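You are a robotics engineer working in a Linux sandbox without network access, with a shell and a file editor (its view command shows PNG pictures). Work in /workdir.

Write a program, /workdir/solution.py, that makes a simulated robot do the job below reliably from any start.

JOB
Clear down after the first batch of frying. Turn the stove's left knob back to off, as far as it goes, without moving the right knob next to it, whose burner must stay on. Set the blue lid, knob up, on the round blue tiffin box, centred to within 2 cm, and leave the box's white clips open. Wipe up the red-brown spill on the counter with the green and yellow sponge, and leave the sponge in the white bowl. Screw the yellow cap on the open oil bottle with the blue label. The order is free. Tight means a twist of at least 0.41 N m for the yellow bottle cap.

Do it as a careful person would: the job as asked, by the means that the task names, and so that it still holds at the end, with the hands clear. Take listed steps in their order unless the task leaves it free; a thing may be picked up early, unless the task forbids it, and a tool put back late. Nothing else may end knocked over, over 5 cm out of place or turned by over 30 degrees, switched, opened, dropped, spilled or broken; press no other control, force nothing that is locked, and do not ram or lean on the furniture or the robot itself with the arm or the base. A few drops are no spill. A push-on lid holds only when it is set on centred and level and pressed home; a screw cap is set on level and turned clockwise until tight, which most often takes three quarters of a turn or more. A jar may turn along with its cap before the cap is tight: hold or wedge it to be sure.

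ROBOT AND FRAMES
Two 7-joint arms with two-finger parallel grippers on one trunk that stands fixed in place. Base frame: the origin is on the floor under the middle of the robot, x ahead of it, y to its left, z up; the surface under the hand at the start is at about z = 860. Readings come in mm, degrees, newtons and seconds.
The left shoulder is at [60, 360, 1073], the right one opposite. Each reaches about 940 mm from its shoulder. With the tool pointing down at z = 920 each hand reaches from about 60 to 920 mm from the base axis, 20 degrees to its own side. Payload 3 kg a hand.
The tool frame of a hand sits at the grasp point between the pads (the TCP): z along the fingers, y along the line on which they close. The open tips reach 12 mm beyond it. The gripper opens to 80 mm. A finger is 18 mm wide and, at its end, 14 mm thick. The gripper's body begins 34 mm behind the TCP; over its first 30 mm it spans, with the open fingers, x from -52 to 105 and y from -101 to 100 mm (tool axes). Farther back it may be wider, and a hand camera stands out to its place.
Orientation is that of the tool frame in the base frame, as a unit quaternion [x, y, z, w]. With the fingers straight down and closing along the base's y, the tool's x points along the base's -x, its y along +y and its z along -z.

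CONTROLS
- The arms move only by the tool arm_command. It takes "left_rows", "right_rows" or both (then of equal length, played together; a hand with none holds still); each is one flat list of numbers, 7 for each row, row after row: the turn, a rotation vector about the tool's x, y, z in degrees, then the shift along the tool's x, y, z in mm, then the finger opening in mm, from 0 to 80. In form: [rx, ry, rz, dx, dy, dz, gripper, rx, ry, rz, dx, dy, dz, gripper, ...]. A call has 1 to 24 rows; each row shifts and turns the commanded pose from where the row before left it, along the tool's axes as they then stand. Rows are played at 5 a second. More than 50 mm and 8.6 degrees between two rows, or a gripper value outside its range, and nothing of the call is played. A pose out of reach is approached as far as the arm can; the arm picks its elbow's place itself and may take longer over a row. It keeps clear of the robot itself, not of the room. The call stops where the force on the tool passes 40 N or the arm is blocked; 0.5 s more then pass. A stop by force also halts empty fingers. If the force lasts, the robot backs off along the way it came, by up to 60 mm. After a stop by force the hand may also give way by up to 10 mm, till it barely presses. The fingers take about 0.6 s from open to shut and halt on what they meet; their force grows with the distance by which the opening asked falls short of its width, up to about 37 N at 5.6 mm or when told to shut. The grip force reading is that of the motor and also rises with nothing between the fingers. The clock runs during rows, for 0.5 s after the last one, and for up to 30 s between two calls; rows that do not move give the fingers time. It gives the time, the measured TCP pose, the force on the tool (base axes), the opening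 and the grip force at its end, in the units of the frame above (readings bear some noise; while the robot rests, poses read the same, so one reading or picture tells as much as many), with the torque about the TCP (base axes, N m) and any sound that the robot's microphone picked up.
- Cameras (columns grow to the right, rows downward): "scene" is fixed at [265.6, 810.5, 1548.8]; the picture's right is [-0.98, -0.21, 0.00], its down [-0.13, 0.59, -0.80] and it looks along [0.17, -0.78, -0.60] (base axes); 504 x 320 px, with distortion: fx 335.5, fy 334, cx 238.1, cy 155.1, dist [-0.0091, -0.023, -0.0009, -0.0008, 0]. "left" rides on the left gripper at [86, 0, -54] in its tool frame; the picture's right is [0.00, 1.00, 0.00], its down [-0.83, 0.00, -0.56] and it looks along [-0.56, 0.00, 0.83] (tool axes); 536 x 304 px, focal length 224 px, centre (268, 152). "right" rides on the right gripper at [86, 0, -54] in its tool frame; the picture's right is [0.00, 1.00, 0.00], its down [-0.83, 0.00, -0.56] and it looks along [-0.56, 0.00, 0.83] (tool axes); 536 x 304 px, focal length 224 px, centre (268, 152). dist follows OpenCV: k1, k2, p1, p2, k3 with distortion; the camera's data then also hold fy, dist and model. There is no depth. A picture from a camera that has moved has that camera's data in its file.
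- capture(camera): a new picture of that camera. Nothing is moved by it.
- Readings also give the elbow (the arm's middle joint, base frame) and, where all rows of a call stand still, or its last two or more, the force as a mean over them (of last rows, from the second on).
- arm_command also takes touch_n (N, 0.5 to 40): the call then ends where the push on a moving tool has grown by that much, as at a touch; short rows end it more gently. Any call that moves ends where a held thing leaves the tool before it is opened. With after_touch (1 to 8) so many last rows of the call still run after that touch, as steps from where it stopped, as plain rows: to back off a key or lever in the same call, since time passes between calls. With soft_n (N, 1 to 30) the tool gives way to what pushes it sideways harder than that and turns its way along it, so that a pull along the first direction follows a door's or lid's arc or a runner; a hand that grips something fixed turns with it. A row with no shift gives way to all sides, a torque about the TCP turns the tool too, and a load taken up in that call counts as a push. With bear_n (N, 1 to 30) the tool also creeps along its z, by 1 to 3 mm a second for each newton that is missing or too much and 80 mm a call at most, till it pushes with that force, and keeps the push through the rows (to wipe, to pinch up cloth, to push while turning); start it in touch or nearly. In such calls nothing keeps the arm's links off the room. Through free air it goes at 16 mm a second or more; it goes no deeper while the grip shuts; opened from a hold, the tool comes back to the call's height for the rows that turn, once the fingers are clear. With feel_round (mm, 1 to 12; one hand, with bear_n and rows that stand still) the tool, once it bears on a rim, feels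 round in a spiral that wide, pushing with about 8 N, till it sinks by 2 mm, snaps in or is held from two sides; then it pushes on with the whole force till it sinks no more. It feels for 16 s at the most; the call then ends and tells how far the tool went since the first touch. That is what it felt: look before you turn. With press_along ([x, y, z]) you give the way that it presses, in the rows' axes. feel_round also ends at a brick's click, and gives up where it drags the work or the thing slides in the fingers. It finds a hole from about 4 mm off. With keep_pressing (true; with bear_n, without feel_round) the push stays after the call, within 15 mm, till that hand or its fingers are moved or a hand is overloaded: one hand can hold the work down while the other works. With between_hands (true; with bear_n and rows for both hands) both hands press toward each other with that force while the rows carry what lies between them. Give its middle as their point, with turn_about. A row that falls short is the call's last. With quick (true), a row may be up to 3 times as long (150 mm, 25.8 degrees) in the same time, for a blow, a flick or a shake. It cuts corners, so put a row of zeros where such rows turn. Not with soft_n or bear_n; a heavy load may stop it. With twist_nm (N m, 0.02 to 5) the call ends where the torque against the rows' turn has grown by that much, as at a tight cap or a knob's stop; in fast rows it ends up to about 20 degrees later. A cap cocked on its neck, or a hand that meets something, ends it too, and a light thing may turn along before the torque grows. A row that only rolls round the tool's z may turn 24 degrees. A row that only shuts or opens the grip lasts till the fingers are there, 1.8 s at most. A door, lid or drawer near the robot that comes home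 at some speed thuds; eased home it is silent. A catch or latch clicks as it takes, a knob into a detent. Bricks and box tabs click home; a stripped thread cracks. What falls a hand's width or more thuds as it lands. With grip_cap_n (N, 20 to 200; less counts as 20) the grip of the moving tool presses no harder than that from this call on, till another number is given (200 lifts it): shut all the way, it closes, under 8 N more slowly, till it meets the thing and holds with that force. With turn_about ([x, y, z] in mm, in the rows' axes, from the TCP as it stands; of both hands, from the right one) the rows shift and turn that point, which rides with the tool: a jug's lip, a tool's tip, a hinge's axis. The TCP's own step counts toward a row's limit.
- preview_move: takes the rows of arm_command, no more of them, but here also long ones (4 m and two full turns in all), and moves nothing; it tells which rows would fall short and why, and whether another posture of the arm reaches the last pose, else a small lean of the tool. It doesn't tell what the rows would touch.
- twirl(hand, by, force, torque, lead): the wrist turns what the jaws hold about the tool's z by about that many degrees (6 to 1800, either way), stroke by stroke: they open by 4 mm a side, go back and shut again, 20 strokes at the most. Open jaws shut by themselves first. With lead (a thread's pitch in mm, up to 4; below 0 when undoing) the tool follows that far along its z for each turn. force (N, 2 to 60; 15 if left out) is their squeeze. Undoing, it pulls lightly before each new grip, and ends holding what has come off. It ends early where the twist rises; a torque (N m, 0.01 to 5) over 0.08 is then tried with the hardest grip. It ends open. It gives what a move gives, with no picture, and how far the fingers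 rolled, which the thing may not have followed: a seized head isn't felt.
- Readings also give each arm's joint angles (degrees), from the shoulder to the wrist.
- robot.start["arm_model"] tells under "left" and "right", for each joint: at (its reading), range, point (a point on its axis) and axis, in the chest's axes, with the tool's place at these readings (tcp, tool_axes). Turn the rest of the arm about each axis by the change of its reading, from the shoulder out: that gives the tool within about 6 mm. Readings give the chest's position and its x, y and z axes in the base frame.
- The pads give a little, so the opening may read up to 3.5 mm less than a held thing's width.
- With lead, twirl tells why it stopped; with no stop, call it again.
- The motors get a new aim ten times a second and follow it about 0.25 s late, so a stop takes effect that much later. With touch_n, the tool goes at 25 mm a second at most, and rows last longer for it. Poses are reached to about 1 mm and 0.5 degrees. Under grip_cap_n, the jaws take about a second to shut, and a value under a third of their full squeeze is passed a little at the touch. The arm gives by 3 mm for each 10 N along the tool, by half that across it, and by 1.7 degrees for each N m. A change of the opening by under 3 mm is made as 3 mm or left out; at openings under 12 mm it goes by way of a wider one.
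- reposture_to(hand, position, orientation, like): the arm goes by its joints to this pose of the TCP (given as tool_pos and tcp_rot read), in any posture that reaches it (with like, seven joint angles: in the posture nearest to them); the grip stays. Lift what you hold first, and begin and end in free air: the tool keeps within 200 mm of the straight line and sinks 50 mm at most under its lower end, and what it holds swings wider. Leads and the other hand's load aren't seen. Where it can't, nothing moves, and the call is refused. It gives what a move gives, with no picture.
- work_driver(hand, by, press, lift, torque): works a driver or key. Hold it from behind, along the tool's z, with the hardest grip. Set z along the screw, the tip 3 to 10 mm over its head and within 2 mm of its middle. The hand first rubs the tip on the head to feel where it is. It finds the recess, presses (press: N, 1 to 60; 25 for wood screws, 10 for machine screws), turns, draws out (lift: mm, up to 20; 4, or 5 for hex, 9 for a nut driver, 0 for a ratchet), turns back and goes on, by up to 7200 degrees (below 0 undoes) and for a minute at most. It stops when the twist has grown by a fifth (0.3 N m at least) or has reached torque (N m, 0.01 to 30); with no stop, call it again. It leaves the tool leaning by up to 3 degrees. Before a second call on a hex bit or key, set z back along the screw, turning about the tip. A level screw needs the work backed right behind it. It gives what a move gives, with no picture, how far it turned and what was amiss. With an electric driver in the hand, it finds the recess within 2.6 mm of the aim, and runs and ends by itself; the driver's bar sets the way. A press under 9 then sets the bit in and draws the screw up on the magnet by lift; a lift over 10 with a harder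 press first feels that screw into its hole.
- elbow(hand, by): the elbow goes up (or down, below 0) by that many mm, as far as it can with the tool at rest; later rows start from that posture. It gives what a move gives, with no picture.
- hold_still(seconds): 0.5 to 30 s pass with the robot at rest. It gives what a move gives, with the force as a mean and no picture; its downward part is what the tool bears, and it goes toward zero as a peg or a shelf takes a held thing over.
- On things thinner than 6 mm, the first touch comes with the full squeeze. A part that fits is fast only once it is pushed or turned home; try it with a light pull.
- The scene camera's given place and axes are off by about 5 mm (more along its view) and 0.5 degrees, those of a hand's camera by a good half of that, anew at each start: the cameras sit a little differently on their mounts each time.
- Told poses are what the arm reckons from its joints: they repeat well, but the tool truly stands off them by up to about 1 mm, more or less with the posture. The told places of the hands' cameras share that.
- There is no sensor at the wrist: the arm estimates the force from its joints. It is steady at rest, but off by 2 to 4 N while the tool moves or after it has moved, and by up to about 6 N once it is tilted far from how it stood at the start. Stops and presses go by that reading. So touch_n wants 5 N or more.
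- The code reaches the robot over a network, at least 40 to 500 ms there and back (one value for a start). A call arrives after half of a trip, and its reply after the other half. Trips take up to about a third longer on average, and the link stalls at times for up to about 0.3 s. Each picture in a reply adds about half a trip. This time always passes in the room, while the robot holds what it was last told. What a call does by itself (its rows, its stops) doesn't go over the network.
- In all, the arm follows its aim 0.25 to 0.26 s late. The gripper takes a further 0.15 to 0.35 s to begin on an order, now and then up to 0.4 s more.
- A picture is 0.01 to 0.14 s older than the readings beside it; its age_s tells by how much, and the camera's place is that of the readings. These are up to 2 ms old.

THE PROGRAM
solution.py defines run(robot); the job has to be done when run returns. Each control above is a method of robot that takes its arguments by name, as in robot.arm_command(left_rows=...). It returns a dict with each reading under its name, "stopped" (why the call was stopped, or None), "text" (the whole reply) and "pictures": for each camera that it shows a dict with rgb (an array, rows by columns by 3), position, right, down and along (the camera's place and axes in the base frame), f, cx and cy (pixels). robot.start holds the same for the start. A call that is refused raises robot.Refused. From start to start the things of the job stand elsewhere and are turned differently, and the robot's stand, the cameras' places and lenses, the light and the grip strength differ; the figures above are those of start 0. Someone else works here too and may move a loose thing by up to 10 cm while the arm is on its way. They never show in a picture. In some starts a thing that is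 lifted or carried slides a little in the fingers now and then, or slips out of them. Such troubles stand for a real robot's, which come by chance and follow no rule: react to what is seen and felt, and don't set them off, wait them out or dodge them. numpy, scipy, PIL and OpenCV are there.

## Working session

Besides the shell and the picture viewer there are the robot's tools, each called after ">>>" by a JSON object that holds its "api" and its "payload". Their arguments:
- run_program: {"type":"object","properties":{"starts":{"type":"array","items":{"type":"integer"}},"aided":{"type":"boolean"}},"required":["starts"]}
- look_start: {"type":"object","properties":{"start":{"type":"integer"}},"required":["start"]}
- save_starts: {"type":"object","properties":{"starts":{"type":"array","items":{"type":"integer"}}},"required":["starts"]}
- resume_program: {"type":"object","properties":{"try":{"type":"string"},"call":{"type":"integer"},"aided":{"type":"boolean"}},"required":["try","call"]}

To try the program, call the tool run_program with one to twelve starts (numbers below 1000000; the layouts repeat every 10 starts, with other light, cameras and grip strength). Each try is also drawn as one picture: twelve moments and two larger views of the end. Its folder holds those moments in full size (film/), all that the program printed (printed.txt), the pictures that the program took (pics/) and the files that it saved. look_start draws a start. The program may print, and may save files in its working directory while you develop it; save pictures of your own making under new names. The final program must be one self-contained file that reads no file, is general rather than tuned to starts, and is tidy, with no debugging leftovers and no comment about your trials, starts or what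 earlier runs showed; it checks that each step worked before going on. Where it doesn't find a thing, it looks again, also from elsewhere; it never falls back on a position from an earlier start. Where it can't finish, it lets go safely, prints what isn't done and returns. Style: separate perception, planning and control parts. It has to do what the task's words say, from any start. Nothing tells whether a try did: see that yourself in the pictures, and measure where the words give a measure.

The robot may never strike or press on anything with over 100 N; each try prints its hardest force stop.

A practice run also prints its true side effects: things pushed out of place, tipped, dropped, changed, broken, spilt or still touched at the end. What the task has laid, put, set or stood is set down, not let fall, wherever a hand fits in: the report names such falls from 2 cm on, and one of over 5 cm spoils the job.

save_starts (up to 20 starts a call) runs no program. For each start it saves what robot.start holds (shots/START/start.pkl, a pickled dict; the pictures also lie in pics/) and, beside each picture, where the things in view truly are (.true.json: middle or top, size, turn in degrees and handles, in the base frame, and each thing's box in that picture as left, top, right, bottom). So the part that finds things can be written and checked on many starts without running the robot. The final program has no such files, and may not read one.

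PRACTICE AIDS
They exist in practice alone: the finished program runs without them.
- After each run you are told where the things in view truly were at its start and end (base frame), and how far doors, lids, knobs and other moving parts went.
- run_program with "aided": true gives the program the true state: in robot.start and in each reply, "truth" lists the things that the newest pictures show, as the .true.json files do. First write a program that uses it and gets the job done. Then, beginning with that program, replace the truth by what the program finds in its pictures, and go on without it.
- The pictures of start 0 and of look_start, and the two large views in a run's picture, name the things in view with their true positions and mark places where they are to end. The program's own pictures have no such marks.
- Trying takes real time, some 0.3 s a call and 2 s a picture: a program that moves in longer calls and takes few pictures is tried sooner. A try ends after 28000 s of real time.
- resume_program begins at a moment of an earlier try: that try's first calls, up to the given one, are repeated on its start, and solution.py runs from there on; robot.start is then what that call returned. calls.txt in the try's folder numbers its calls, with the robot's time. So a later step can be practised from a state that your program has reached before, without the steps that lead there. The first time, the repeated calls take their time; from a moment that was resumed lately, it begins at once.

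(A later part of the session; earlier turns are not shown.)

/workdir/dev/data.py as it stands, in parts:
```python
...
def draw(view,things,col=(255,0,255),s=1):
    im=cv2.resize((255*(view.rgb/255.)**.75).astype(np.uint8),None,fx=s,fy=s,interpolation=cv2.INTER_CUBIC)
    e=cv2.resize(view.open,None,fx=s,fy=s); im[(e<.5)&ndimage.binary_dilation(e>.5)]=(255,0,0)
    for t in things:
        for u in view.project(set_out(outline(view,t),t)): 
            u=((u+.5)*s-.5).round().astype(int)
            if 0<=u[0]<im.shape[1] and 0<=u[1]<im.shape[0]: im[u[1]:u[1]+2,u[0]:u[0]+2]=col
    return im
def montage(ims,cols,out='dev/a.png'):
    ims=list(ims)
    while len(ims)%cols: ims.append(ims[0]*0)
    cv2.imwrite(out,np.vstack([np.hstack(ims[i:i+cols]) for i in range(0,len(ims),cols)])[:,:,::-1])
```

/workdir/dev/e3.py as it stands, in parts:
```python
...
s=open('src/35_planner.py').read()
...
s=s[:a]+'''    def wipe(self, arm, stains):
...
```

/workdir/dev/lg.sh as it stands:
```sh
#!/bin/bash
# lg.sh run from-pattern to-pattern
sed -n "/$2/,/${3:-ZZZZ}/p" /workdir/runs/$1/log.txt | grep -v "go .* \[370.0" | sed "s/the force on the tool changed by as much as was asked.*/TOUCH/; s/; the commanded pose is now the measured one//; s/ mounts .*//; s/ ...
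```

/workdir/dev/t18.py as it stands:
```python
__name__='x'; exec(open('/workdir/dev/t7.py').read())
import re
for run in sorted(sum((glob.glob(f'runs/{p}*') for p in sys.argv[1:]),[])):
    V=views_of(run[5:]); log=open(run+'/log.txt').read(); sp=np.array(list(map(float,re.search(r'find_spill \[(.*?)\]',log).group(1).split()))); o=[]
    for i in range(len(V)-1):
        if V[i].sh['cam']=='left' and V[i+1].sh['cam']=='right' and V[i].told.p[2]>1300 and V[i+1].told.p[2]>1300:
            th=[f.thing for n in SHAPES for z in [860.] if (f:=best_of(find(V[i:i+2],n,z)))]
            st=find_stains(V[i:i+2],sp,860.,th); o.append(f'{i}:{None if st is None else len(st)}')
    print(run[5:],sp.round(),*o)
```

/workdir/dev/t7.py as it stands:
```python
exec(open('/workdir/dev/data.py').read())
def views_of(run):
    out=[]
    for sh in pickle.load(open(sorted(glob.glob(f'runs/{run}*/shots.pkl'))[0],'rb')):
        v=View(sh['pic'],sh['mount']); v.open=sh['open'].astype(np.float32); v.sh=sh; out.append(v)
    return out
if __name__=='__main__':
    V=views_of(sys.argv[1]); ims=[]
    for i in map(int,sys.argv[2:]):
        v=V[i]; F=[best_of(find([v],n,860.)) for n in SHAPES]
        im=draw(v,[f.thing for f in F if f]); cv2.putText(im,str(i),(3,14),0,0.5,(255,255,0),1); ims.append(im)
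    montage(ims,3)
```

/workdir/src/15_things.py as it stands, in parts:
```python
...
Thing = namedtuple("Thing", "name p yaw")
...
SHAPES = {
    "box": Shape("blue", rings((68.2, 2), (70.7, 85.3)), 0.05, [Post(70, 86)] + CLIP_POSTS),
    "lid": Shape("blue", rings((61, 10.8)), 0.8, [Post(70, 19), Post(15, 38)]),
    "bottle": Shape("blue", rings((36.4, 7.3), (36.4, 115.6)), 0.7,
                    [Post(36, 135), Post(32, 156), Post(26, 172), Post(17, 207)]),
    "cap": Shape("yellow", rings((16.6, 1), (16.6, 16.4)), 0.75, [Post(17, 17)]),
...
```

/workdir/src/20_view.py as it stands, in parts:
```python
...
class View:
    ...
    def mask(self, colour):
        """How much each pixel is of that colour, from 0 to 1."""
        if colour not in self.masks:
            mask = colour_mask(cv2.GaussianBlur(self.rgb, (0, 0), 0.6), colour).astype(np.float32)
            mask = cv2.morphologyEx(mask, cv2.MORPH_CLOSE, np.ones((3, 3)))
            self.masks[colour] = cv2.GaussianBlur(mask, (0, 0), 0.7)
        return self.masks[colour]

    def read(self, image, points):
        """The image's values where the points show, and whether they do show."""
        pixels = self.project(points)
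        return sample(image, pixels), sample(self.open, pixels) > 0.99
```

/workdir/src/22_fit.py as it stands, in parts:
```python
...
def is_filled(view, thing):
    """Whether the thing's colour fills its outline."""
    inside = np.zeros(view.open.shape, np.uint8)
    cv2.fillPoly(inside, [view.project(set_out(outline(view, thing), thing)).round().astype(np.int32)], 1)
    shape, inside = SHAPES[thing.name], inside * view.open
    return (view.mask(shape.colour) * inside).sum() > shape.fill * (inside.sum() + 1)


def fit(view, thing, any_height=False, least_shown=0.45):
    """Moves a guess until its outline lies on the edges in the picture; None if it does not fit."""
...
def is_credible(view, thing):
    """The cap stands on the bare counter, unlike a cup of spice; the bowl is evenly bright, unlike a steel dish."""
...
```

>>> {"api": "run_program", "payload": {"starts": [200,201,202,203,204,205,206,207,208,209,210,211]}}

```text
start 200: the program ran to its end; ended at 404 s after 197 calls; force stops 0; side effects: none; picture: runs/033_start200/film.png
truly, at the start (base frame, mm): left stove knob middle [934.0, 5.0, 906.0], turned to 90.0 degrees (shut 0.0, open 170.0); tiffin lid middle [325.0, 308.0, 879.0], turned 164.0 degrees; blue tiffin box middle [626.0, 216.0, 903.0], turned -175.0 degrees; sponge middle [319.0, 7.0, 876.0]; blue oil bottle middle [406.0, -117.0, 961.0], turned -8.0 degrees; right stove knob middle [934.0, -85.0, 906.0], turned to 90.0 degrees (shut 0.0, open 170.0); side tiffin clip middle [528.0, 200.0, 906.0], turned to 100.0 degrees (shut 0.0, open 100.0); kadai pan middle [674.0, -240.0, 908.0], turned -90.0 degrees; back tiffin clip middle [694.0, 143.0, 906.0], turned to 100.0 degrees (shut 0.0, open 100.0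); mustard cup middle [602.0, -401.0, 885.0], turned -90.0 degrees; cereal bowl middle [385.0, -388.0, 894.0], turned -125.0 degrees; cumin cup middle [562.0, -450.0, 885.0], turned -90.0 degrees; coriander cup middle [663.0, -411.0, 885.0], turned -90.0 degrees; front tiffin clip middle [668.0, 306.0, 906.0], turned to 100.0 degrees (shut 0.0, open 100.0); blue work mat middle [734.0, -183.0, 861.0], turned -90.0 degrees; chilli cup middle [624.0, -459.0, 885.0], turned -90.0 degrees
truly, at the end (base frame, mm): left stove knob middle [934.0, 5.0, 906.0], turned to 0.0 degrees (shut 0.0, open 170.0); tiffin lid middle [626.0, 215.0, 960.0], turned 174.0 degrees; blue tiffin box middle [626.0, 216.0, 903.0], turned -175.0 degrees; sponge middle [386.0, -388.0, 901.0]; mixing bowl top [385.0, -388.0, 868.0], turned -125.0 degrees; blue oil bottle middle [406.0, -115.0, 961.0], turned -14.0 degrees; right stove knob middle [934.0, -85.0, 906.0], turned to 90.0 degrees (shut 0.0, open 170.0); yellow bottle cap middle [406.0, -115.0, 1057.0], turned -93.0 degrees; cereal bowl middle [385.0, -388.0, 894.0], turned -125.0 degrees; side tiffin clip middle [528.0, 200.0, 906.0], turned to 100.0 degrees (shut 0.0, open 100.0)
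truly, parts that move: left stove knob turns from 0 (shut) to 170 (open) degrees: 90 at the start, -0 to 90 on the way, 0 at the end; right stove knob turns from 0 (shut) to 170 (open) degrees: 90 at the start, 90 to 90 on the way, 90 at the end; side tiffin clip turns from 0 (shut) to 100 (open) degrees: 100 at the start, 100 to 100 on the way, 100 at the end; back tiffin clip turns from 0 (shut) to 100 (open) degrees: 100 at the start, 100 to 100 on the way, 100 at the end; front tiffin clip turns from 0 (shut) to 100 (open) degrees: 100 at the start, 100 to 100 on the way, 100 at the end; left counter cupboard door turns from 0 (shut) to 108 (open) degrees: 0 at the start, 0 to 0 on the way, 0 at the end; top counter unit drawer slides from 0 (shut) to 475 (open) mm: 0 at the start, 0 to 0 on the way, 0 at the end
Done: calibrate the hand cameras.
Done: turn the left knob off.
Done: wipe up the spill.
Done: leave the sponge in the bowl.
Done: screw the cap on the oil bottle.
Done: set the lid on the box.
calls 197 cpu 63

start 201: the program ran to its end; ended at 490 s after 214 calls; force stops 0; side effects: none; picture: runs/033_start201/film.png
truly, at the start (base frame, mm): left stove knob middle [934.0, 55.0, 906.0], turned to 90.0 degrees (shut 0.0, open 170.0); tiffin lid middle [320.0, 211.0, 879.0], turned 171.0 degrees; blue tiffin box middle [570.0, 243.0, 903.0], turned 57.0 degrees; sponge middle [318.0, 76.0, 876.0]; mixing bowl top [396.0, -414.0, 868.0], turned 163.0 degrees; blue oil bottle middle [314.0, -173.0, 961.0], turned 41.0 degrees; right stove knob middle [934.0, -35.0, 906.0], turned to 90.0 degrees (shut 0.0, open 170.0); back tiffin clip middle [471.0, 235.0, 906.0], turned to 100.0 degrees (shut 0.0, open 100.0); front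 tiffin clip middle [615.0, 154.0, 906.0], turned to 100.0 degrees (shut 0.0, open 100.0); kadai pan middle [674.0, -190.0, 908.0], turned -90.0 degrees; side tiffin clip middle [619.0, 330.0, 906.0], turned to 100.0 degrees (shut 0.0, open 100.0); mustard cup middle [602.0, -351.0, 885.0], turned -90.0 degrees; cumin cup middle [562.0, -400.0, 885.0], turned -90.0 degrees; coriander cup middle [663.0, -361.0, 885.0], turned -90.0 degrees; chilli cup middle [624.0, -409.0, 885.0], turned -90.0 degrees; round spice box middle [624.0, -409.0, 890.0], turned -90.0 degrees
truly, at the end (base frame, mm): left stove knob middle [934.0, 55.0, 906.0], turned to 2.8 degrees (shut 0.0, open 170.0); tiffin lid middle [571.0, 242.0, 960.0], turned 171.0 degrees; blue tiffin box middle [570.0, 243.0, 903.0], turned 57.0 degrees; sponge middle [396.0, -415.0, 900.0]; mixing bowl top [396.0, -414.0, 868.0], turned 163.0 degrees; blue oil bottle middle [314.0, -173.0, 961.0], turned 43.0 degrees; right stove knob middle [934.0, -35.0, 906.0], turned to 90.0 degrees (shut 0.0, open 170.0); yellow bottle cap middle [314.0, -173.0, 1057.0], turned -97.0 degrees; back tiffin clip middle [471.0, 235.0, 906.0], turned to 100.0 degrees (shut 0.0, open 100.0); cereal bowl middle [396.0, -414.0, 894.0], turned 163.0 degrees
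truly, parts that move: left stove knob turns from 0 (shut) to 170 (open) degrees: 90 at the start, -0 to 90 on the way, 2.8 at the end; right stove knob turns from 0 (shut) to 170 (open) degrees: 90 at the start, 90 to 90 on the way, 90 at the end; back tiffin clip turns from 0 (shut) to 100 (open) degrees: 100 at the start, 100 to 100 on the way, 100 at the end; front tiffin clip turns from 0 (shut) to 100 (open) degrees: 100 at the start, 100 to 100 on the way, 100 at the end; side tiffin clip turns from 0 (shut) to 100 (open) degrees: 100 at the start, 100 to 100 on the way, 100 at the end; left counter cupboard door turns from 0 (shut) to 108 (open) degrees: 0 at the start, 0 to 0 on the way, 0 at the end; top counter unit drawer slides from 0 (shut) to 475 (open) mm: 0 at the start, 0 to 0 on the way, 0 at the end
Done: calibrate the hand cameras.
Done: turn the left knob off.
Done: wipe up the spill.
Done: leave the sponge in the bowl.
Done: screw the cap on the oil bottle.
Done: set the lid on the box.
calls 214 cpu 99

start 202: the program ran to its end; ended at 386 s after 209 calls; force stops 0; side effects: none; picture: runs/033_start202/film.png
truly, at the start (base frame, mm): left stove knob middle [934.0, 105.0, 906.0], turned to 90.0 degrees (shut 0.0, open 170.0); tiffin lid middle [455.0, 273.0, 879.0], turned -45.0 degrees; blue tiffin box middle [762.0, 283.0, 903.0], turned 23.0 degrees; sponge middle [387.0, 59.0, 876.0]; blue oil bottle middle [436.0, -71.0, 961.0], turned 99.0 degrees; right stove knob middle [934.0, 15.0, 906.0], turned to 90.0 degrees (shut 0.0, open 170.0); back tiffin clip middle [675.0, 331.0, 906.0], turned to 100.0 degrees (shut 0.0, open 100.0); front tiffin clip middle [750.0, 184.0, 906.0], turned to 100.0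 degrees (shut 0.0, open 100.0); mustard cup middle [602.0, -301.0, 885.0], turned -90.0 degrees; kadai pan middle [674.0, -140.0, 908.0], turned -90.0 degrees; coriander cup middle [663.0, -311.0, 885.0], turned -90.0 degrees; cumin cup middle [562.0, -350.0, 885.0], turned -90.0 degrees; spice spoon middle [687.0, -381.0, 907.0], turned -110.0 degrees; chilli cup middle [624.0, -359.0, 885.0], turned -90.0 degrees; round spice box middle [624.0, -359.0, 890.0], turned -90.0 degrees; turmeric cup middle [685.0, -369.0, 885.0], turned -90.0 degrees
truly, at the end (base frame, mm): left stove knob middle [934.0, 105.0, 906.0], turned to 0.3 degrees (shut 0.0, open 170.0); tiffin lid middle [763.0, 283.0, 960.0], turned -45.0 degrees; blue tiffin box middle [762.0, 283.0, 903.0], turned 23.0 degrees; sponge middle [344.0, -337.0, 900.0]; mixing bowl top [345.0, -338.0, 868.0], turned 9.0 degrees; blue oil bottle middle [436.0, -71.0, 961.0], turned 102.0 degrees; right stove knob middle [934.0, 15.0, 906.0], turned to 90.0 degrees (shut 0.0, open 170.0); yellow bottle cap middle [436.0, -71.0, 1057.0], turned -87.0 degrees; cereal bowl middle [345.0, -338.0, 894.0], turned 9.0 degrees
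truly, parts that move: left stove knob turns from 0 (shut) to 170 (open) degrees: 90 at the start, -0 to 90 on the way, 0.3 at the end; right stove knob turns from 0 (shut) to 170 (open) degrees: 90 at the start, 90 to 90 on the way, 90 at the end; back tiffin clip turns from 0 (shut) to 100 (open) degrees: 100 at the start, 100 to 100 on the way, 100 at the end; front tiffin clip turns from 0 (shut) to 100 (open) degrees: 100 at the start, 100 to 100 on the way, 100 at the end; side tiffin clip turns from 0 (shut) to 100 (open) degrees: 100 at the start, 100 to 100 on the way, 100 at the end; left counter cupboard door turns from 0 (shut) to 108 (open) degrees: 0 at the start, 0 to 0 on the way, 0 at the end
Done: calibrate the hand cameras.
Done: turn the left knob off.
Done: wipe up the spill.
Done: leave the sponge in the bowl.
Done: screw the cap on the oil bottle.
Done: set the lid on the box.
calls 209 cpu 57

start 203: the program ran to its end; ended at 378 s after 180 calls; force stops 0; side effects: none; picture: runs/033_start203/film.png
truly, at the start (base frame, mm): left stove knob middle [934.0, 105.0, 906.0], turned to 90.0 degrees (shut 0.0, open 170.0); tiffin lid middle [386.0, 390.0, 879.0], turned 142.0 degrees; blue tiffin box middle [730.0, 315.0, 903.0], turned 83.0 degrees; sponge middle [362.0, 72.0, 876.0]; mixing bowl top [410.0, -331.0, 868.0], turned 4.0 degrees; blue oil bottle middle [412.0, -147.0, 961.0], turned -31.0 degrees; right stove knob middle [934.0, 15.0, 906.0], turned to 90.0 degrees (shut 0.0, open 170.0); back tiffin clip middle [645.0, 264.0, 906.0], turned to 100.0 degrees (shut 0.0, open 100.0); side tiffin clip middle [735.0, 414.0, 906.0], turned to 100.0 degrees (shut 0.0, open 100.0); front tiffin clip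 middle [810.0, 255.0, 906.0], turned to 100.0 degrees (shut 0.0, open 100.0); kadai pan middle [674.0, -140.0, 908.0], turned -90.0 degrees; mustard cup middle [602.0, -301.0, 885.0], turned -90.0 degrees; cumin cup middle [562.0, -350.0, 885.0], turned -90.0 degrees; coriander cup middle [663.0, -311.0, 885.0], turned -90.0 degrees; spice spoon middle [687.0, -381.0, 907.0], turned -110.0 degrees; chilli cup middle [624.0, -359.0, 885.0], turned -90.0 degrees
truly, at the end (base frame, mm): left stove knob middle [934.0, 105.0, 906.0], turned to 0.0 degrees (shut 0.0, open 170.0); tiffin lid middle [732.0, 314.0, 960.0], turned 142.0 degrees; blue tiffin box middle [730.0, 315.0, 903.0], turned 83.0 degrees; sponge middle [411.0, -332.0, 900.0]; mixing bowl top [410.0, -331.0, 868.0], turned 4.0 degrees; blue oil bottle middle [413.0, -146.0, 961.0], turned -32.0 degrees; right stove knob middle [934.0, 15.0, 906.0], turned to 90.0 degrees (shut 0.0, open 170.0); yellow bottle cap middle [413.0, -146.0, 1057.0], turned -84.0 degrees; cereal bowl middle [410.0, -331.0, 894.0], turned 4.0 degrees
truly, parts that move: left stove knob turns from 0 (shut) to 170 (open) degrees: 90 at the start, -0 to 90.1 on the way, 0 at the end; right stove knob turns from 0 (shut) to 170 (open) degrees: 90 at the start, 90 to 90 on the way, 90 at the end; back tiffin clip turns from 0 (shut) to 100 (open) degrees: 100 at the start, 100 to 100 on the way, 100 at the end; side tiffin clip turns from 0 (shut) to 100 (open) degrees: 100 at the start, 100 to 100 on the way, 100 at the end; front tiffin clip turns from 0 (shut) to 100 (open) degrees: 100 at the start, 100 to 100 on the way, 100 at the end; left counter cupboard door turns from 0 (shut) to 108 (open) degrees: 0 at the start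, 0 to 0 on the way, 0 at the end
Done: calibrate the hand cameras.
Done: turn the left knob off.
Done: wipe up the spill.
Done: leave the sponge in the bowl.
Done: screw the cap on the oil bottle.
Done: set the lid on the box.
calls 180 cpu 51

start 204: the program ran to its end; ended at 435 s after 238 calls; force stops 0; side effects: none; picture: runs/033_start204/film.png
truly, at the start (base frame, mm): left stove knob middle [934.0, 5.0, 906.0], turned to 90.0 degrees (shut 0.0, open 170.0); tiffin lid middle [349.0, 285.0, 879.0], turned -93.0 degrees; blue tiffin box middle [568.0, 132.0, 903.0], turned -3.0 degrees; sponge middle [275.0, 72.0, 876.0]; mixing bowl top [397.0, -372.0, 868.0], turned 93.0 degrees; blue oil bottle middle [454.0, -218.0, 961.0], turned -115.0 degrees; right stove knob middle [934.0, -85.0, 906.0], turned to 90.0 degrees (shut 0.0, open 170.0); back tiffin clip middle [512.0, 214.0, 906.0], turned to 100.0 degrees (shut 0.0, open 100.0); side tiffin clip middle [668.0, 133.0, 906.0], turned to 100.0 degrees (shut 0.0, open 100.0); front tiffin clip middle [513.0, 49.0, 906.0], turned to 100.0 degrees (shut 0.0, open 100.0); mustard cup middle [602.0, -401.0, 885.0], turned -90.0 degrees; cumin cup middle [563.0, -449.0, 885.0], turned -90.0 degrees; cereal bowl middle [397.0, -372.0, 894.0], turned 93.0 degrees; kadai pan middle [674.0, -240.0, 908.0], turned -90.0 degrees; coriander cup middle [663.0, -411.0, 885.0], turned -90.0 degrees; spice spoon middle [687.0, -481.0, 907.0], turned -110.0 degrees
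truly, at the end (base frame, mm): left stove knob middle [934.0, 5.0, 906.0], turned to 0.0 degrees (shut 0.0, open 170.0); tiffin lid middle [571.0, 133.0, 960.0], turned -110.0 degrees; blue tiffin box middle [568.0, 132.0, 903.0], turned -4.0 degrees; sponge middle [397.0, -371.0, 900.0]; mixing bowl top [397.0, -372.0, 868.0], turned 93.0 degrees; blue oil bottle middle [455.0, -218.0, 961.0], turned -120.0 degrees; right stove knob middle [934.0, -85.0, 906.0], turned to 90.0 degrees (shut 0.0, open 170.0); yellow bottle cap middle [455.0, -218.0, 1057.0], turned -90.0 degrees; cereal bowl middle [397.0, -372.0, 894.0], turned 93.0 degrees; back tiffin clip middle [512.0, 214.0, 906.0], turned to 100.0 degrees (shut 0.0, open 100.0)
truly, parts that move: left stove knob turns from 0 (shut) to 170 (open) degrees: 90 at the start, -0 to 90 on the way, 0 at the end; right stove knob turns from 0 (shut) to 170 (open) degrees: 90 at the start, 90 to 90 on the way, 90 at the end; back tiffin clip turns from 0 (shut) to 100 (open) degrees: 100 at the start, 100 to 100 on the way, 100 at the end; side tiffin clip turns from 0 (shut) to 100 (open) degrees: 100 at the start, 100 to 100 on the way, 100 at the end; front tiffin clip turns from 0 (shut) to 100 (open) degrees: 100 at the start, 100 to 100 on the way, 100 at the end; top counter unit drawer slides from 0 (shut) to 475 (open) mm: 0 at the start, 0 to 0 on the way, 0 at the end
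Done: calibrate the hand cameras.
Done: turn the left knob off.
Done: wipe up the spill.
Done: leave the sponge in the bowl.
Done: screw the cap on the oil bottle.
Trying to set the lid on the box: the lid slipped out of the left hand.
Trying to set the lid on the box: the lid slipped out of the left hand.
Done: set the lid on the box.
calls 238 cpu 71

start 205: the program ran to its end; ended at 465 s after 201 calls; force stops 0; side effects: none; picture: runs/033_start205/film.png
truly, at the start (base frame, mm): left stove knob middle [934.0, 55.0, 906.0], turned to 90.0 degrees (shut 0.0, open 170.0); tiffin lid middle [309.0, 357.0, 879.0], turned 19.0 degrees; blue tiffin box middle [668.0, 266.0, 903.0], turned -76.0 degrees; sponge middle [365.0, 98.0, 876.0]; mixing bowl top [317.0, -397.0, 868.0], turned -38.0 degrees; blue oil bottle middle [314.0, -169.0, 961.0], turned -83.0 degrees; right stove knob middle [934.0, -35.0, 906.0], turned to 90.0 degrees (shut 0.0, open 170.0); front tiffin clip middle [572.0, 294.0, 906.0], turned to 100.0 degrees (shut 0.0, open 100.0); side tiffin clip middle [698.0, 171.0, 906.0], turned to 100.0 degrees (shut 0.0, open 100.0); kadai pan middle [674.0, -190.0, 908.0], turned -90.0 degrees; back tiffin clip middle [730.0, 344.0, 906.0], turned to 100.0 degrees (shut 0.0, open 100.0)
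truly, at the end (base frame, mm): left stove knob middle [934.0, 55.0, 906.0], turned to -0.0 degrees (shut 0.0, open 170.0); tiffin lid middle [669.0, 265.0, 960.0], turned 19.0 degrees; blue tiffin box middle [668.0, 266.0, 903.0], turned -76.0 degrees; sponge middle [314.0, -395.0, 901.0]; mixing bowl top [317.0, -397.0, 868.0], turned -38.0 degrees; blue oil bottle middle [315.0, -169.0, 961.0], turned -76.0 degrees; right stove knob middle [934.0, -35.0, 906.0], turned to 90.0 degrees (shut 0.0, open 170.0); yellow bottle cap middle [315.0, -169.0, 1057.0], turned -78.0 degrees; cereal bowl middle [317.0, -397.0, 894.0], turned -38.0 degrees; front tiffin clip middle [572.0, 294.0, 906.0], turned to 100.0 degrees (shut 0.0, open 100.0)
truly, parts that move: left stove knob turns from 0 (shut) to 170 (open) degrees: 90 at the start, -0 to 90 on the way, -0 at the end; right stove knob turns from 0 (shut) to 170 (open) degrees: 90 at the start, 90 to 90 on the way, 90 at the end; front tiffin clip turns from 0 (shut) to 100 (open) degrees: 100 at the start, 100 to 100 on the way, 100 at the end; side tiffin clip turns from 0 (shut) to 100 (open) degrees: 100 at the start, 100 to 100 on the way, 100 at the end; back tiffin clip turns from 0 (shut) to 100 (open) degrees: 100 at the start, 100 to 100 on the way, 100 at the end; left counter cupboard door turns from 0 (shut) to 108 (open) degrees: 0 at the start, 0 to 0 on the way, 0 at the end; top counter unit drawer slides from 0 (shut) to 475 (open) mm: 0 at the start, 0 to 0 on the way, 0 at the end
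Done: calibrate the hand cameras.
Done: turn the left knob off.
Done: wipe up the spill.
Done: leave the sponge in the bowl.
Done: screw the cap on the oil bottle.
Done: set the lid on the box.
calls 201 cpu 107

start 206: the program ran to its end; ended at 476 s after 195 calls; force stops 0; side effects: none; picture: runs/033_start206/film.png
truly, at the start (base frame, mm): left stove knob middle [934.0, 105.0, 906.0], turned to 90.0 degrees (shut 0.0, open 170.0); tiffin lid middle [314.0, 291.0, 879.0], turned -148.0 degrees; blue tiffin box middle [515.0, 253.0, 903.0], turned 20.0 degrees; sponge middle [320.0, 96.0, 876.0]; mixing bowl top [353.0, -352.0, 868.0], turned -15.0 degrees; blue oil bottle middle [475.0, -112.0, 961.0], turned -87.0 degrees; right stove knob middle [934.0, 15.0, 906.0], turned to 90.0 degrees (shut 0.0, open 170.0); side tiffin clip middle [606.0, 294.0, 906.0], turned to 100.0 degrees (shut 0.0, open 100.0); back tiffin clip middle [430.0, 305.0, 906.0], turned to 100.0 degrees (shut 0.0, open 100.0); front tiffin clip middle [498.0, 155.0, 906.0], turned to 100.0 degrees (shut 0.0, open 100.0); spice spoon middle [687.0, -381.0, 907.0], turned -110.0 degrees; kadai pan middle [674.0, -140.0, 908.0], turned -90.0 degrees; mustard cup middle [602.0, -301.0, 885.0], turned -90.0 degrees; red bottle cap middle [754.0, -534.0, 1017.0], turned -90.0 degrees; coriander cup middle [663.0, -311.0, 885.0], turned -90.0 degrees; cumin cup middle [562.0, -350.0, 885.0], turned -90.0 degrees
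truly, at the end (base frame, mm): left stove knob middle [934.0, 105.0, 906.0], turned to 0.2 degrees (shut 0.0, open 170.0); tiffin lid middle [516.0, 253.0, 960.0], turned -148.0 degrees; blue tiffin box middle [515.0, 253.0, 903.0], turned 20.0 degrees; sponge middle [353.0, -354.0, 900.0]; mixing bowl top [353.0, -352.0, 868.0], turned -15.0 degrees; blue oil bottle middle [475.0, -112.0, 961.0], turned -85.0 degrees; right stove knob middle [934.0, 15.0, 906.0], turned to 90.0 degrees (shut 0.0, open 170.0); yellow bottle cap middle [475.0, -112.0, 1057.0], turned -82.0 degrees; back tiffin clip middle [430.0, 305.0, 906.0], turned to 100.0 degrees (shut 0.0, open 100.0); cereal bowl middle [353.0, -352.0, 894.0], turned -15.0 degrees; front tiffin clip middle [498.0, 155.0, 906.0], turned to 100.0 degrees (shut 0.0, open 100.0)
truly, parts that move: left stove knob turns from 0 (shut) to 170 (open) degrees: 90 at the start, -0 to 90 on the way, 0.2 at the end; right stove knob turns from 0 (shut) to 170 (open) degrees: 90 at the start, 90 to 90 on the way, 90 at the end; side tiffin clip turns from 0 (shut) to 100 (open) degrees: 100 at the start, 100 to 100 on the way, 100 at the end; back tiffin clip turns from 0 (shut) to 100 (open) degrees: 100 at the start, 100 to 100 on the way, 100 at the end; front tiffin clip turns from 0 (shut) to 100 (open) degrees: 100 at the start, 100 to 100 on the way, 100 at the end; left counter cupboard door turns from 0 (shut) to 108 (open) degrees: 0 at the start, 0 to 0 on the way, 0 at the end
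Done: calibrate the hand cameras.
Done: turn the left knob off.
Done: wipe up the spill.
Done: leave the sponge in the bowl.
Done: screw the cap on the oil bottle.
Done: set the lid on the box.
calls 195 cpu 62

start 207: the program ran to its end; ended at 432 s after 212 calls; force stops 0; side effects: none; picture: runs/033_start207/film.png
truly, at the start (base frame, mm): left stove knob middle [934.0, 105.0, 906.0], turned to 90.0 degrees (shut 0.0, open 170.0); tiffin lid middle [385.0, 274.0, 879.0], turned 87.0 degrees; blue tiffin box middle [599.0, 272.0, 903.0], turned 19.0 degrees; sponge middle [311.0, 110.0, 876.0]; blue oil bottle middle [358.0, -104.0, 961.0], turned -94.0 degrees; right stove knob middle [934.0, 15.0, 906.0], turned to 90.0 degrees (shut 0.0, open 170.0); back tiffin clip middle [515.0, 326.0, 906.0], turned to 100.0 degrees (shut 0.0, open 100.0); front tiffin clip middle [580.0, 174.0, 906.0], turned to 100.0 degrees (shut 0.0, open 100.0); kadai pan middle [674.0, -140.0, 908.0], turned -90.0 degrees; yellow bottle cap middle [320.0, -30.0, 868.0], turned -90.0 degrees; side tiffin clip middle [691.0, 311.0, 906.0], turned to 100.0 degrees (shut 0.0, open 100.0); mustard cup middle [602.0, -301.0, 885.0], turned -90.0 degrees; cereal bowl middle [318.0, -315.0, 894.0], turned -141.0 degrees; cumin cup middle [562.0, -350.0, 885.0], turned -90.0 degrees; coriander cup middle [663.0, -311.0, 885.0], turned -90.0 degrees; blue work mat middle [734.0, -83.0, 861.0], turned -90.0 degrees
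truly, at the end (base frame, mm): left stove knob middle [934.0, 105.0, 906.0], turned to 0.0 degrees (shut 0.0, open 170.0); tiffin lid middle [600.0, 271.0, 960.0], turned 88.0 degrees; blue tiffin box middle [599.0, 272.0, 903.0], turned 19.0 degrees; sponge middle [316.0, -316.0, 901.0]; mixing bowl top [318.0, -315.0, 868.0], turned -141.0 degrees; blue oil bottle middle [359.0, -104.0, 961.0], turned -94.0 degrees; right stove knob middle [934.0, 15.0, 906.0], turned to 90.0 degrees (shut 0.0, open 170.0); yellow bottle cap middle [359.0, -104.0, 1057.0], turned -86.0 degrees; cereal bowl middle [318.0, -315.0, 894.0], turned -141.0 degrees; back tiffin clip middle [515.0, 326.0, 906.0], turned to 100.0 degrees (shut 0.0, open 100.0)
truly, parts that move: left stove knob turns from 0 (shut) to 170 (open) degrees: 90 at the start, -0 to 90 on the way, 0 at the end; right stove knob turns from 0 (shut) to 170 (open) degrees: 90 at the start, 90 to 90 on the way, 90 at the end; back tiffin clip turns from 0 (shut) to 100 (open) degrees: 100 at the start, 100 to 100 on the way, 100 at the end; front tiffin clip turns from 0 (shut) to 100 (open) degrees: 100 at the start, 100 to 100 on the way, 100 at the end; side tiffin clip turns from 0 (shut) to 100 (open) degrees: 100 at the start, 100 to 100 on the way, 100 at the end; left counter cupboard door turns from 0 (shut) to 108 (open) degrees: 0 at the start, 0 to 0 on the way, 0 at the end
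Done: calibrate the hand cameras.
Done: turn the left knob off.
Done: wipe up the spill.
Done: leave the sponge in the bowl.
Done: screw the cap on the oil bottle.
Done: set the lid on the box.
calls 212 cpu 100

start 208: the program ran to its end; ended at 849 s after 548 calls; force stops 0; side effects: none; picture: runs/033_start208/film.png
truly, at the start (base frame, mm): left stove knob middle [934.0, 105.0, 906.0], turned to 90.0 degrees (shut 0.0, open 170.0); tiffin lid middle [401.0, 318.0, 879.0], turned 81.0 degrees; blue tiffin box middle [658.0, 301.0, 903.0], turned -18.0 degrees; sponge middle [306.0, 165.0, 876.0]; mixing bowl top [416.0, -320.0, 868.0], turned 95.0 degrees; blue oil bottle middle [400.0, -71.0, 961.0], turned -170.0 degrees; right stove knob middle [934.0, 15.0, 906.0], turned to 90.0 degrees (shut 0.0, open 170.0); front tiffin clip middle [584.0, 234.0, 906.0], turned to 100.0 degrees (shut 0.0, open 100.0); back tiffin clip middle [624.0, 394.0, 906.0], turned to 100.0 degrees (shut 0.0, open 100.0); kadai pan middle [674.0, -140.0, 908.0], turned -90.0 degrees; mustard cup middle [602.0, -301.0, 885.0], turned -90.0 degrees; salt jar lid middle [879.0, -156.0, 967.0], turned -90.0 degrees; spice spoon middle [687.0, -381.0, 907.0], turned -110.0 degrees; side tiffin clip middle [755.0, 277.0, 906.0], turned to 100.0 degrees (shut 0.0, open 100.0); coriander cup middle [663.0, -311.0, 885.0], turned -90.0 degrees; chilli cup middle [624.0, -359.0, 885.0], turned -90.0 degrees
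truly, at the end (base frame, mm): left stove knob middle [934.0, 105.0, 906.0], turned to 2.0 degrees (shut 0.0, open 170.0); tiffin lid middle [661.0, 301.0, 960.0], turned 81.0 degrees; blue tiffin box middle [658.0, 301.0, 903.0], turned -18.0 degrees; sponge middle [417.0, -321.0, 900.0]; mixing bowl top [416.0, -320.0, 868.0], turned 95.0 degrees; blue oil bottle middle [400.0, -71.0, 961.0], turned -170.0 degrees; right stove knob middle [934.0, 15.0, 906.0], turned to 90.0 degrees (shut 0.0, open 170.0); cereal bowl middle [416.0, -320.0, 894.0], turned 95.0 degrees; front tiffin clip middle [584.0, 234.0, 906.0], turned to 100.0 degrees (shut 0.0, open 100.0)
truly, parts that move: left stove knob turns from 0 (shut) to 170 (open) degrees: 90 at the start, -0 to 90 on the way, 2 at the end; right stove knob turns from 0 (shut) to 170 (open) degrees: 90 at the start, 90 to 90 on the way, 90 at the end; front tiffin clip turns from 0 (shut) to 100 (open) degrees: 100 at the start, 100 to 100 on the way, 100 at the end; back tiffin clip turns from 0 (shut) to 100 (open) degrees: 100 at the start, 100 to 100 on the way, 100 at the end; side tiffin clip turns from 0 (shut) to 100 (open) degrees: 100 at the start, 100 to 100 on the way, 100 at the end; left counter cupboard door turns from 0 (shut) to 108 (open) degrees: 0 at the start, 0 to 0 on the way, 0 at the end
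Done: calibrate the hand cameras.
Done: turn the left knob off.
Done: wipe up the spill.
Done: leave the sponge in the bowl.
Trying to screw the cap on the oil bottle: the cap could not be closed in on.
Trying to screw the cap on the oil bottle: the cap could not be closed in on.
Trying to screw the cap on the oil bottle: the cap could not be closed in on.
Trying to screw the cap on the oil bottle: the cap could not be closed in on.
Trying to screw the cap on the oil bottle: the cap could not be closed in on.
Trying to screw the cap on the oil bottle: the cap could not be closed in on.
Trying to screw the cap on the oil bottle: the cap could not be closed in on.
NOT DONE: screw the cap on the oil bottle.
Done: set the lid on the box.
calls 548 cpu 188

start 209: the program ran to its end; ended at 414 s after 216 calls; force stops 0; side effects: none; picture: runs/033_start209/film.png
truly, at the start (base frame, mm): left stove knob middle [934.0, 105.0, 906.0], turned to 90.0 degrees (shut 0.0, open 170.0); tiffin lid middle [441.0, 279.0, 879.0], turned -94.0 degrees; blue tiffin box middle [428.0, 489.0, 903.0], turned 39.0 degrees; sponge middle [364.0, 93.0, 876.0]; mixing bowl top [330.0, -183.0, 868.0], turned -83.0 degrees; blue oil bottle middle [451.0, -49.0, 961.0], turned 92.0 degrees; right stove knob middle [934.0, 15.0, 906.0], turned to 90.0 degrees (shut 0.0, open 170.0); front tiffin clip middle [444.0, 391.0, 906.0], turned to 100.0 degrees (shut 0.0, open 100.0); kadai pan middle [674.0, -140.0, 908.0], turned -90.0 degrees; back tiffin clip middle [331.0, 511.0, 906.0], turned to 100.0 degrees (shut 0.0, open 100.0); side tiffin clip middle [501.0, 557.0, 906.0], turned to 100.0 degrees (shut 0.0, open 100.0); blue work mat middle [734.0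, -83.0, 861.0], turned -90.0 degrees; salt jar lid middle [879.0, -156.0, 967.0], turned -90.0 degrees
truly, at the end (base frame, mm): left stove knob middle [934.0, 105.0, 906.0], turned to 0.6 degrees (shut 0.0, open 170.0); tiffin lid middle [429.0, 488.0, 960.0], turned -84.0 degrees; blue tiffin box middle [428.0, 489.0, 903.0], turned 39.0 degrees; sponge middle [329.0, -183.0, 900.0]; mixing bowl top [330.0, -183.0, 868.0], turned -83.0 degrees; blue oil bottle middle [451.0, -49.0, 961.0], turned 92.0 degrees; right stove knob middle [934.0, 15.0, 906.0], turned to 90.0 degrees (shut 0.0, open 170.0); yellow bottle cap middle [451.0, -49.0, 1057.0], turned -54.0 degrees; front tiffin clip middle [444.0, 391.0, 906.0], turned to 100.0 degrees (shut 0.0, open 100.0); cereal bowl middle [330.0, -183.0, 894.0], turned -83.0 degrees; back tiffin clip middle [331.0, 511.0, 906.0], turned to 100.0 degrees (shut 0.0, open 100.0)
truly, parts that move: left stove knob turns from 0 (shut) to 170 (open) degrees: 90 at the start, -0 to 90 on the way, 0.6 at the end; right stove knob turns from 0 (shut) to 170 (open) degrees: 90 at the start, 90 to 90 on the way, 90 at the end; front tiffin clip turns from 0 (shut) to 100 (open) degrees: 100 at the start, 100 to 100 on the way, 100 at the end; back tiffin clip turns from 0 (shut) to 100 (open) degrees: 100 at the start, 100 to 100 on the way, 100 at the end; side tiffin clip turns from 0 (shut) to 100 (open) degrees: 100 at the start, 100 to 100 on the way, 100 at the end; left counter cupboard door turns from 0 (shut) to 108 (open) degrees: 0 at the start, 0 to 0 on the way, 0 at the end; top counter unit drawer slides from 0 (shut) to 475 (open) mm: 0 at the start, 0 to 0 on the way, 0 at the end
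Done: calibrate the hand cameras.
Done: turn the left knob off.
Done: wipe up the spill.
Done: leave the sponge in the bowl.
Done: screw the cap on the oil bottle.
Done: set the lid on the box.
calls 216 cpu 60

start 210: the program ran to its end; ended at 424 s after 213 calls; force stops 0; side effects: none; picture: runs/033_start210/film.png
truly, at the start (base frame, mm): left stove knob middle [934.0, 5.0, 906.0], turned to 90.0 degrees (shut 0.0, open 170.0); tiffin lid middle [325.0, 308.0, 879.0], turned 164.0 degrees; blue tiffin box middle [626.0, 216.0, 903.0], turned -175.0 degrees; sponge middle [319.0, 7.0, 876.0]; blue oil bottle middle [406.0, -117.0, 961.0], turned -8.0 degrees; right stove knob middle [934.0, -85.0, 906.0], turned to 90.0 degrees (shut 0.0, open 170.0); mustard cup middle [602.0, -401.0, 885.0], turned -90.0 degrees; kadai pan middle [674.0, -240.0, 908.0], turned -90.0 degrees; spice spoon middle [687.0, -481.0, 907.0], turned -110.0 degrees; coriander cup middle [663.0, -411.0, 885.0], turned -90.0 degrees; cumin cup middle [563.0, -449.0, 885.0], turned -90.0 degrees; chilli cup middle [624.0, -459.0, 885.0], turned -90.0 degrees; round spice box middle [624.0, -459.0, 890.0], turned -90.0 degrees; turmeric cup middle [685.0, -469.0, 885.0], turned -90.0 degrees; garam masala cup middle [585.0, -508.0, 885.0], turned -90.0 degrees; black pepper cup middle [646.0, -517.0, 884.0], turned -90.0 degrees
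truly, at the end (base frame, mm): left stove knob middle [934.0, 5.0, 906.0], turned to 0.0 degrees (shut 0.0, open 170.0); tiffin lid middle [627.0, 215.0, 960.0], turned 174.0 degrees; blue tiffin box middle [626.0, 216.0, 903.0], turned -175.0 degrees; sponge middle [385.0, -387.0, 900.0]; mixing bowl top [385.0, -388.0, 868.0], turned -125.0 degrees; blue oil bottle middle [406.0, -115.0, 961.0], turned -15.0 degrees; right stove knob middle [934.0, -85.0, 906.0], turned to 90.0 degrees (shut 0.0, open 170.0); yellow bottle cap middle [406.0, -115.0, 1057.0], turned -78.0 degrees; cereal bowl middle [385.0, -388.0, 894.0], turned -125.0 degrees; side tiffin clip middle [528.0, 200.0, 906.0], turned to 100.0 degrees (shut 0.0, open 100.0)
truly, parts that move: left stove knob turns from 0 (shut) to 170 (open) degrees: 90 at the start, -0 to 90 on the way, 0 at the end; right stove knob turns from 0 (shut) to 170 (open) degrees: 90 at the start, 90 to 90 on the way, 90 at the end; side tiffin clip turns from 0 (shut) to 100 (open) degrees: 100 at the start, 100 to 100 on the way, 100 at the end; front tiffin clip turns from 0 (shut) to 100 (open) degrees: 100 at the start, 100 to 100 on the way, 100 at the end; back tiffin clip turns from 0 (shut) to 100 (open) degrees: 100 at the start, 100 to 100 on the way, 100 at the end; left counter cupboard door turns from 0 (shut) to 108 (open) degrees: 0 at the start, 0 to 0 on the way, 0 at the end; top counter unit drawer slides from 0 (shut) to 475 (open) mm: 0 at the start, 0 to 0 on the way, 0 at the end
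Done: calibrate the hand cameras.
Done: turn the left knob off.
Done: wipe up the spill.
Done: leave the sponge in the bowl.
Done: screw the cap on the oil bottle.
Done: set the lid on the box.
calls 213 cpu 68

start 211: the program ran to its end; ended at 426 s after 205 calls; force stops 0; side effects: none; picture: runs/033_start211/film.png
truly, at the start (base frame, mm): left stove knob middle [934.0, 55.0, 906.0], turned to 90.0 degrees (shut 0.0, open 170.0); tiffin lid middle [320.0, 211.0, 879.0], turned 171.0 degrees; blue tiffin box middle [570.0, 243.0, 903.0], turned 57.0 degrees; sponge middle [318.0, 76.0, 876.0]; mixing bowl top [396.0, -414.0, 868.0], turned 163.0 degrees; blue oil bottle middle [314.0, -173.0, 961.0], turned 41.0 degrees; right stove knob middle [934.0, -35.0, 906.0], turned to 90.0 degrees (shut 0.0, open 170.0); side tiffin clip middle [619.0, 330.0, 906.0], turned to 100.0 degrees (shut 0.0, open 100.0); back tiffin clip middle [471.0, 235.0, 906.0], turned to 100.0 degrees (shut 0.0, open 100.0); front tiffin clip middle [615.0, 154.0, 906.0], turned to 100.0 degrees (shut 0.0, open 100.0); kadai pan middle [674.0, -190.0, 908.0], turned -90.0 degrees; mustard cup middle [602.0, -351.0, 885.0], turned -90.0 degrees; cereal bowl middle [396.0, -414.0, 894.0], turned 163.0 degrees; cumin cup middle [562.0, -400.0, 885.0], turned -90.0 degrees; coriander cup middle [663.0, -361.0, 885.0], turned -90.0 degrees; chilli cup middle [624.0, -409.0, 885.0], turned -90.0 degrees
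truly, at the end (base frame, mm): left stove knob middle [934.0, 55.0, 906.0], turned to 0.0 degrees (shut 0.0, open 170.0); tiffin lid middle [571.0, 242.0, 960.0], turned 171.0 degrees; blue tiffin box middle [570.0, 243.0, 903.0], turned 57.0 degrees; sponge middle [397.0, -413.0, 900.0]; mixing bowl top [396.0, -414.0, 868.0], turned 163.0 degrees; blue oil bottle middle [315.0, -173.0, 961.0], turned 45.0 degrees; right stove knob middle [934.0, -35.0, 906.0], turned to 90.0 degrees (shut 0.0, open 170.0); yellow bottle cap middle [315.0, -173.0, 1057.0], turned -98.0 degrees; back tiffin clip middle [471.0, 235.0, 906.0], turned to 100.0 degrees (shut 0.0, open 100.0); cereal bowl middle [396.0, -414.0, 894.0], turned 163.0 degrees
truly, parts that move: left stove knob turns from 0 (shut) to 170 (open) degrees: 90 at the start, -0 to 90 on the way, 0 at the end; right stove knob turns from 0 (shut) to 170 (open) degrees: 90 at the start, 90 to 90 on the way, 90 at the end; side tiffin clip turns from 0 (shut) to 100 (open) degrees: 100 at the start, 100 to 100 on the way, 100 at the end; back tiffin clip turns from 0 (shut) to 100 (open) degrees: 100 at the start, 100 to 100 on the way, 100 at the end; front tiffin clip turns from 0 (shut) to 100 (open) degrees: 100 at the start, 100 to 100 on the way, 100 at the end; left counter cupboard door turns from 0 (shut) to 108 (open) degrees: 0 at the start, 0 to 0 on the way, 0 at the end; top counter unit drawer slides from 0 (shut) to 475 (open) mm: 0 at the start, 0 to 0 on the way, 0 at the end
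Done: calibrate the hand cameras.
Done: turn the left knob off.
Done: wipe up the spill.
Done: leave the sponge in the bowl.
Done: screw the cap on the oil bottle.
Done: set the lid on the box.
calls 205 cpu 108
```

```bash
cd /workdir; W=150 dev/lg.sh 033_start208 "= screw" "TROUBLE" | grep -v "note \(box\|lid\|bowl\|bottle\)" | head -50; python dev/t18.py 033
```

```text
===== screw the cap on the oil bottle after call 162
163 t308 r n2  [415.5,-321,1124.3] gap 72.0 0.0 F [-0,2,-1] q [-11,-37,14,145,9,71,-23] 
164 t310 repos r n0  [369.7,-310.1,1290.5] gap 72.0 0.1 F [1,2,0] q [7,-32,0,115,1,108,8] 
165 shot 44 left
166 shot 45 right
   note cap [320.5,-27.9,860] 0 
   go right merit 8 [320.5,-27.9,874.5] yaw 110 tilt 0 [51,-24,0,135,0,68,-58]
167 t315 repos r n0  [320.4,-27.6,1124.4] gap 72.0 0.1 F [1,-0,-0] q [52,-24,0,135,0,68,-58] 
168 shot 46 right
   note cap [319.4,-30.1,860] 0 
169 t317 r n7  [318.9,-30,953.9] gap 55.9 0.0 F [0,2,2] q [51,-11,0,150,0,40,-58] 
170 shot 47 right
171 t319 r n1  [319,-29.8,954.3] gap 55.9 0.1 F [1,2,2] q [51,-11,0,150,0,40,-58] 
172 t320 r n5  [318.6,-30,1124.6] gap 55.9 0.0 F [-0,-0,1] q [52,-24,0,136,0,68,-58] 
173 t323 repos r n0  [369.6,-310.1,1290] gap 55.9 0.1 F [2,1,1] q [7,-32,0,115,1,108,8] 
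174 shot 48 left
175 shot 49 right
   note cap [320.6,-28,860] 0 
   note cap [320.6,-28,860] 0 
   go right merit 8 [320.6,-28,874.5] yaw 110 tilt 0 [51,-24,0,135,0,68,-58]
176 t328 repos r n0  [320.8,-28.2,1125.2] gap 55.9 0.2 F [1,2,1] q [52,-24,0,135,0,68,-58] 
177 shot 50 right
   note cap [319.5,-29.7,860] 0 
178 t330 r n7  [319.6,-30.1,954.6] gap 55.9 0.1 F [0,1,-0] q [51,-11,0,150,0,40,-58] 
179 shot 51 right
180 t332 r n1  [319.7,-30,954.9] gap 55.9 0.1 F [0,2,-0] q [51,-11,0,150,0,40,-58] 
181 t333 r n5  [318.8,-29.7,1124.8] gap 55.9 0.0 F [0,2,-1] q [52,-24,0,136,0,68,-58] 
182 t336 repos r n0  [369.6,-310.5,1290] gap 55.9 0.0 F [0,2,0] q [7,-32,0,115,2,108,8] 
183 shot 52 left
184 shot 53 right
   note cap [320.6,-27.9,860] 0 
   note cap [320.6,-27.9,860] 0 
   go right merit 8 [320.6,-27.9,874.5] yaw 110 tilt 0 [51,-24,0,135,0,68,-58]
185 t341 repos r n0  [319.9,-27.4,1125.1] gap 55.9 0.1 F [-1,1,0] q [51,-24,0,135,0,68,-58] 
186 shot 54 right
   note cap [319.7,-29.9,860] 0 
187 t344 r n7  [319.9,-29.8,954] gap 55.9 0.0 F [0,2,1] q [50,-11,0,150,0,40,-58] 
188 shot 55 right
189 t345 r n1  [319.8,-29.7,954.2] gap 55.9 0.0 F [0,2,1] q [50,-11,0,150,0,40,-58] 
190 t347 r n5  [319.3,-30.3,1125.4] gap 55.9 0.1 F [0,1,-1] q [51,-24,0,135,0,68,-58] 
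191 t349 repos r n0  [370,-310.5,1290.4] gap 55.9 0.1 F [2,3,-1] q [7,-32,0,115,1,108,8] 
192 shot 56 left
193 shot 57 right
   note cap [320.6,-27.8,860] 0 
   note cap [320.6,-27.8,860] 0 
   go right merit 8 [320.6,-27.8,874.5] yaw 110 tilt 0 [51,-24,0,135,0,68,-58]
194 t354 repos r n0  [320.5,-27.8,1124.6] gap 55.9 0.0 F [-1,3,-1] q [52,-24,0,135,0,68,-57] 
195 shot 58 right
   note cap [319.5,-29.8,860] 0 
196 t357 r n7  [320.3,-30.2,953.9] gap 55.9 0.0 F [0,1,-1] q [51,-11,0,150,0,40,-58] 
033_start200 [498. -19.] 0:2039 16:1968 22:1977 24:1958 38:0 47:0
033_start201 [501.  30.] 0:2075 17:1903 23:1897 25:1897 39:0 52:0
033_start202 [500.  78.] 0:1799 17:1823 23:1808 25:1808 39:8 48:0
033_start203 [501.  80.] 0:2008 16:1868 22:1862 24:1864 35:0 44:0
033_start204 [500. -21.] 0:0 16:1892 22:1923 24:1906 38:0 47:0 53:0 59:0
033_start205 [500.  30.] 0:1896 16:1986 22:1992 24:2012 35:0 48:0
033_start206 [500.  79.] 0:1985 16:1893 22:1873 24:1875 38:0 47:0
033_start207 [500.  81.] 0:1990 16:1860 22:1871 24:1874 35:0 48:0
033_start208 [500.  81.] 0:1891 16:1815 22:1825 24:1808 44:0 48:0 52:0 56:0 60:0 64:0 66:0 70:0 74:0 78:0 82:0 86:0 88:0 92:0 96:0 100:0 104:0 108:0 110:0 114:0 118:0 122:0 126:0 130:0 132:0 136:0 140:0 144:0 148:0 152:0 154:0 158:0 162:0 166:0 170:0 174:0 176:0 180:0 184:0 188:0 192:0 196:0 198:0
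033_start209 [501.  78.] 0:1845 18:1860 24:1864 26:1869 43:0 52:0
033_start210 [500. -17.] 0:2016 16:1883 22:1878 24:1890 38:10 51:0
033_start211 [503.  30.] 0:1976 17:1911 23:1916 25:1915 36:0 49:0
```

```bash
cd /workdir; cat > dev/t24.py <<'E'
exec(open('/workdir/dev/t7.py').read().split("if __name__")[0])
V=views_of(sys.argv[1]); name=sys.argv[2]; p=np.array(eval(sys.argv[3]),float); ims=[]
for i in map(int,sys.argv[4:]):
    v=V[i]; t=Thing(name,p,0.); s=fit(v,t,least_shown=.3)
    print(i,s and (s.thing.p,s.support), 'filled',is_filled(v,t),'credible',is_credible(v,t))
    ims+= [draw(v,[t]), np.dstack([(255*v.mask(c)).astype(np.uint8) for c in (SHAPES[name].colour,SHAPES[name].colour,'bare')])]
montage(ims,2)
E
python dev/t24.py 033_start208 cap "(319.5,-30,860)" 46 47
```

```text
46 (array([319.3, -30.1, 860. ]), np.float64(1.0)) filled True credible True
47 None filled False credible True
```

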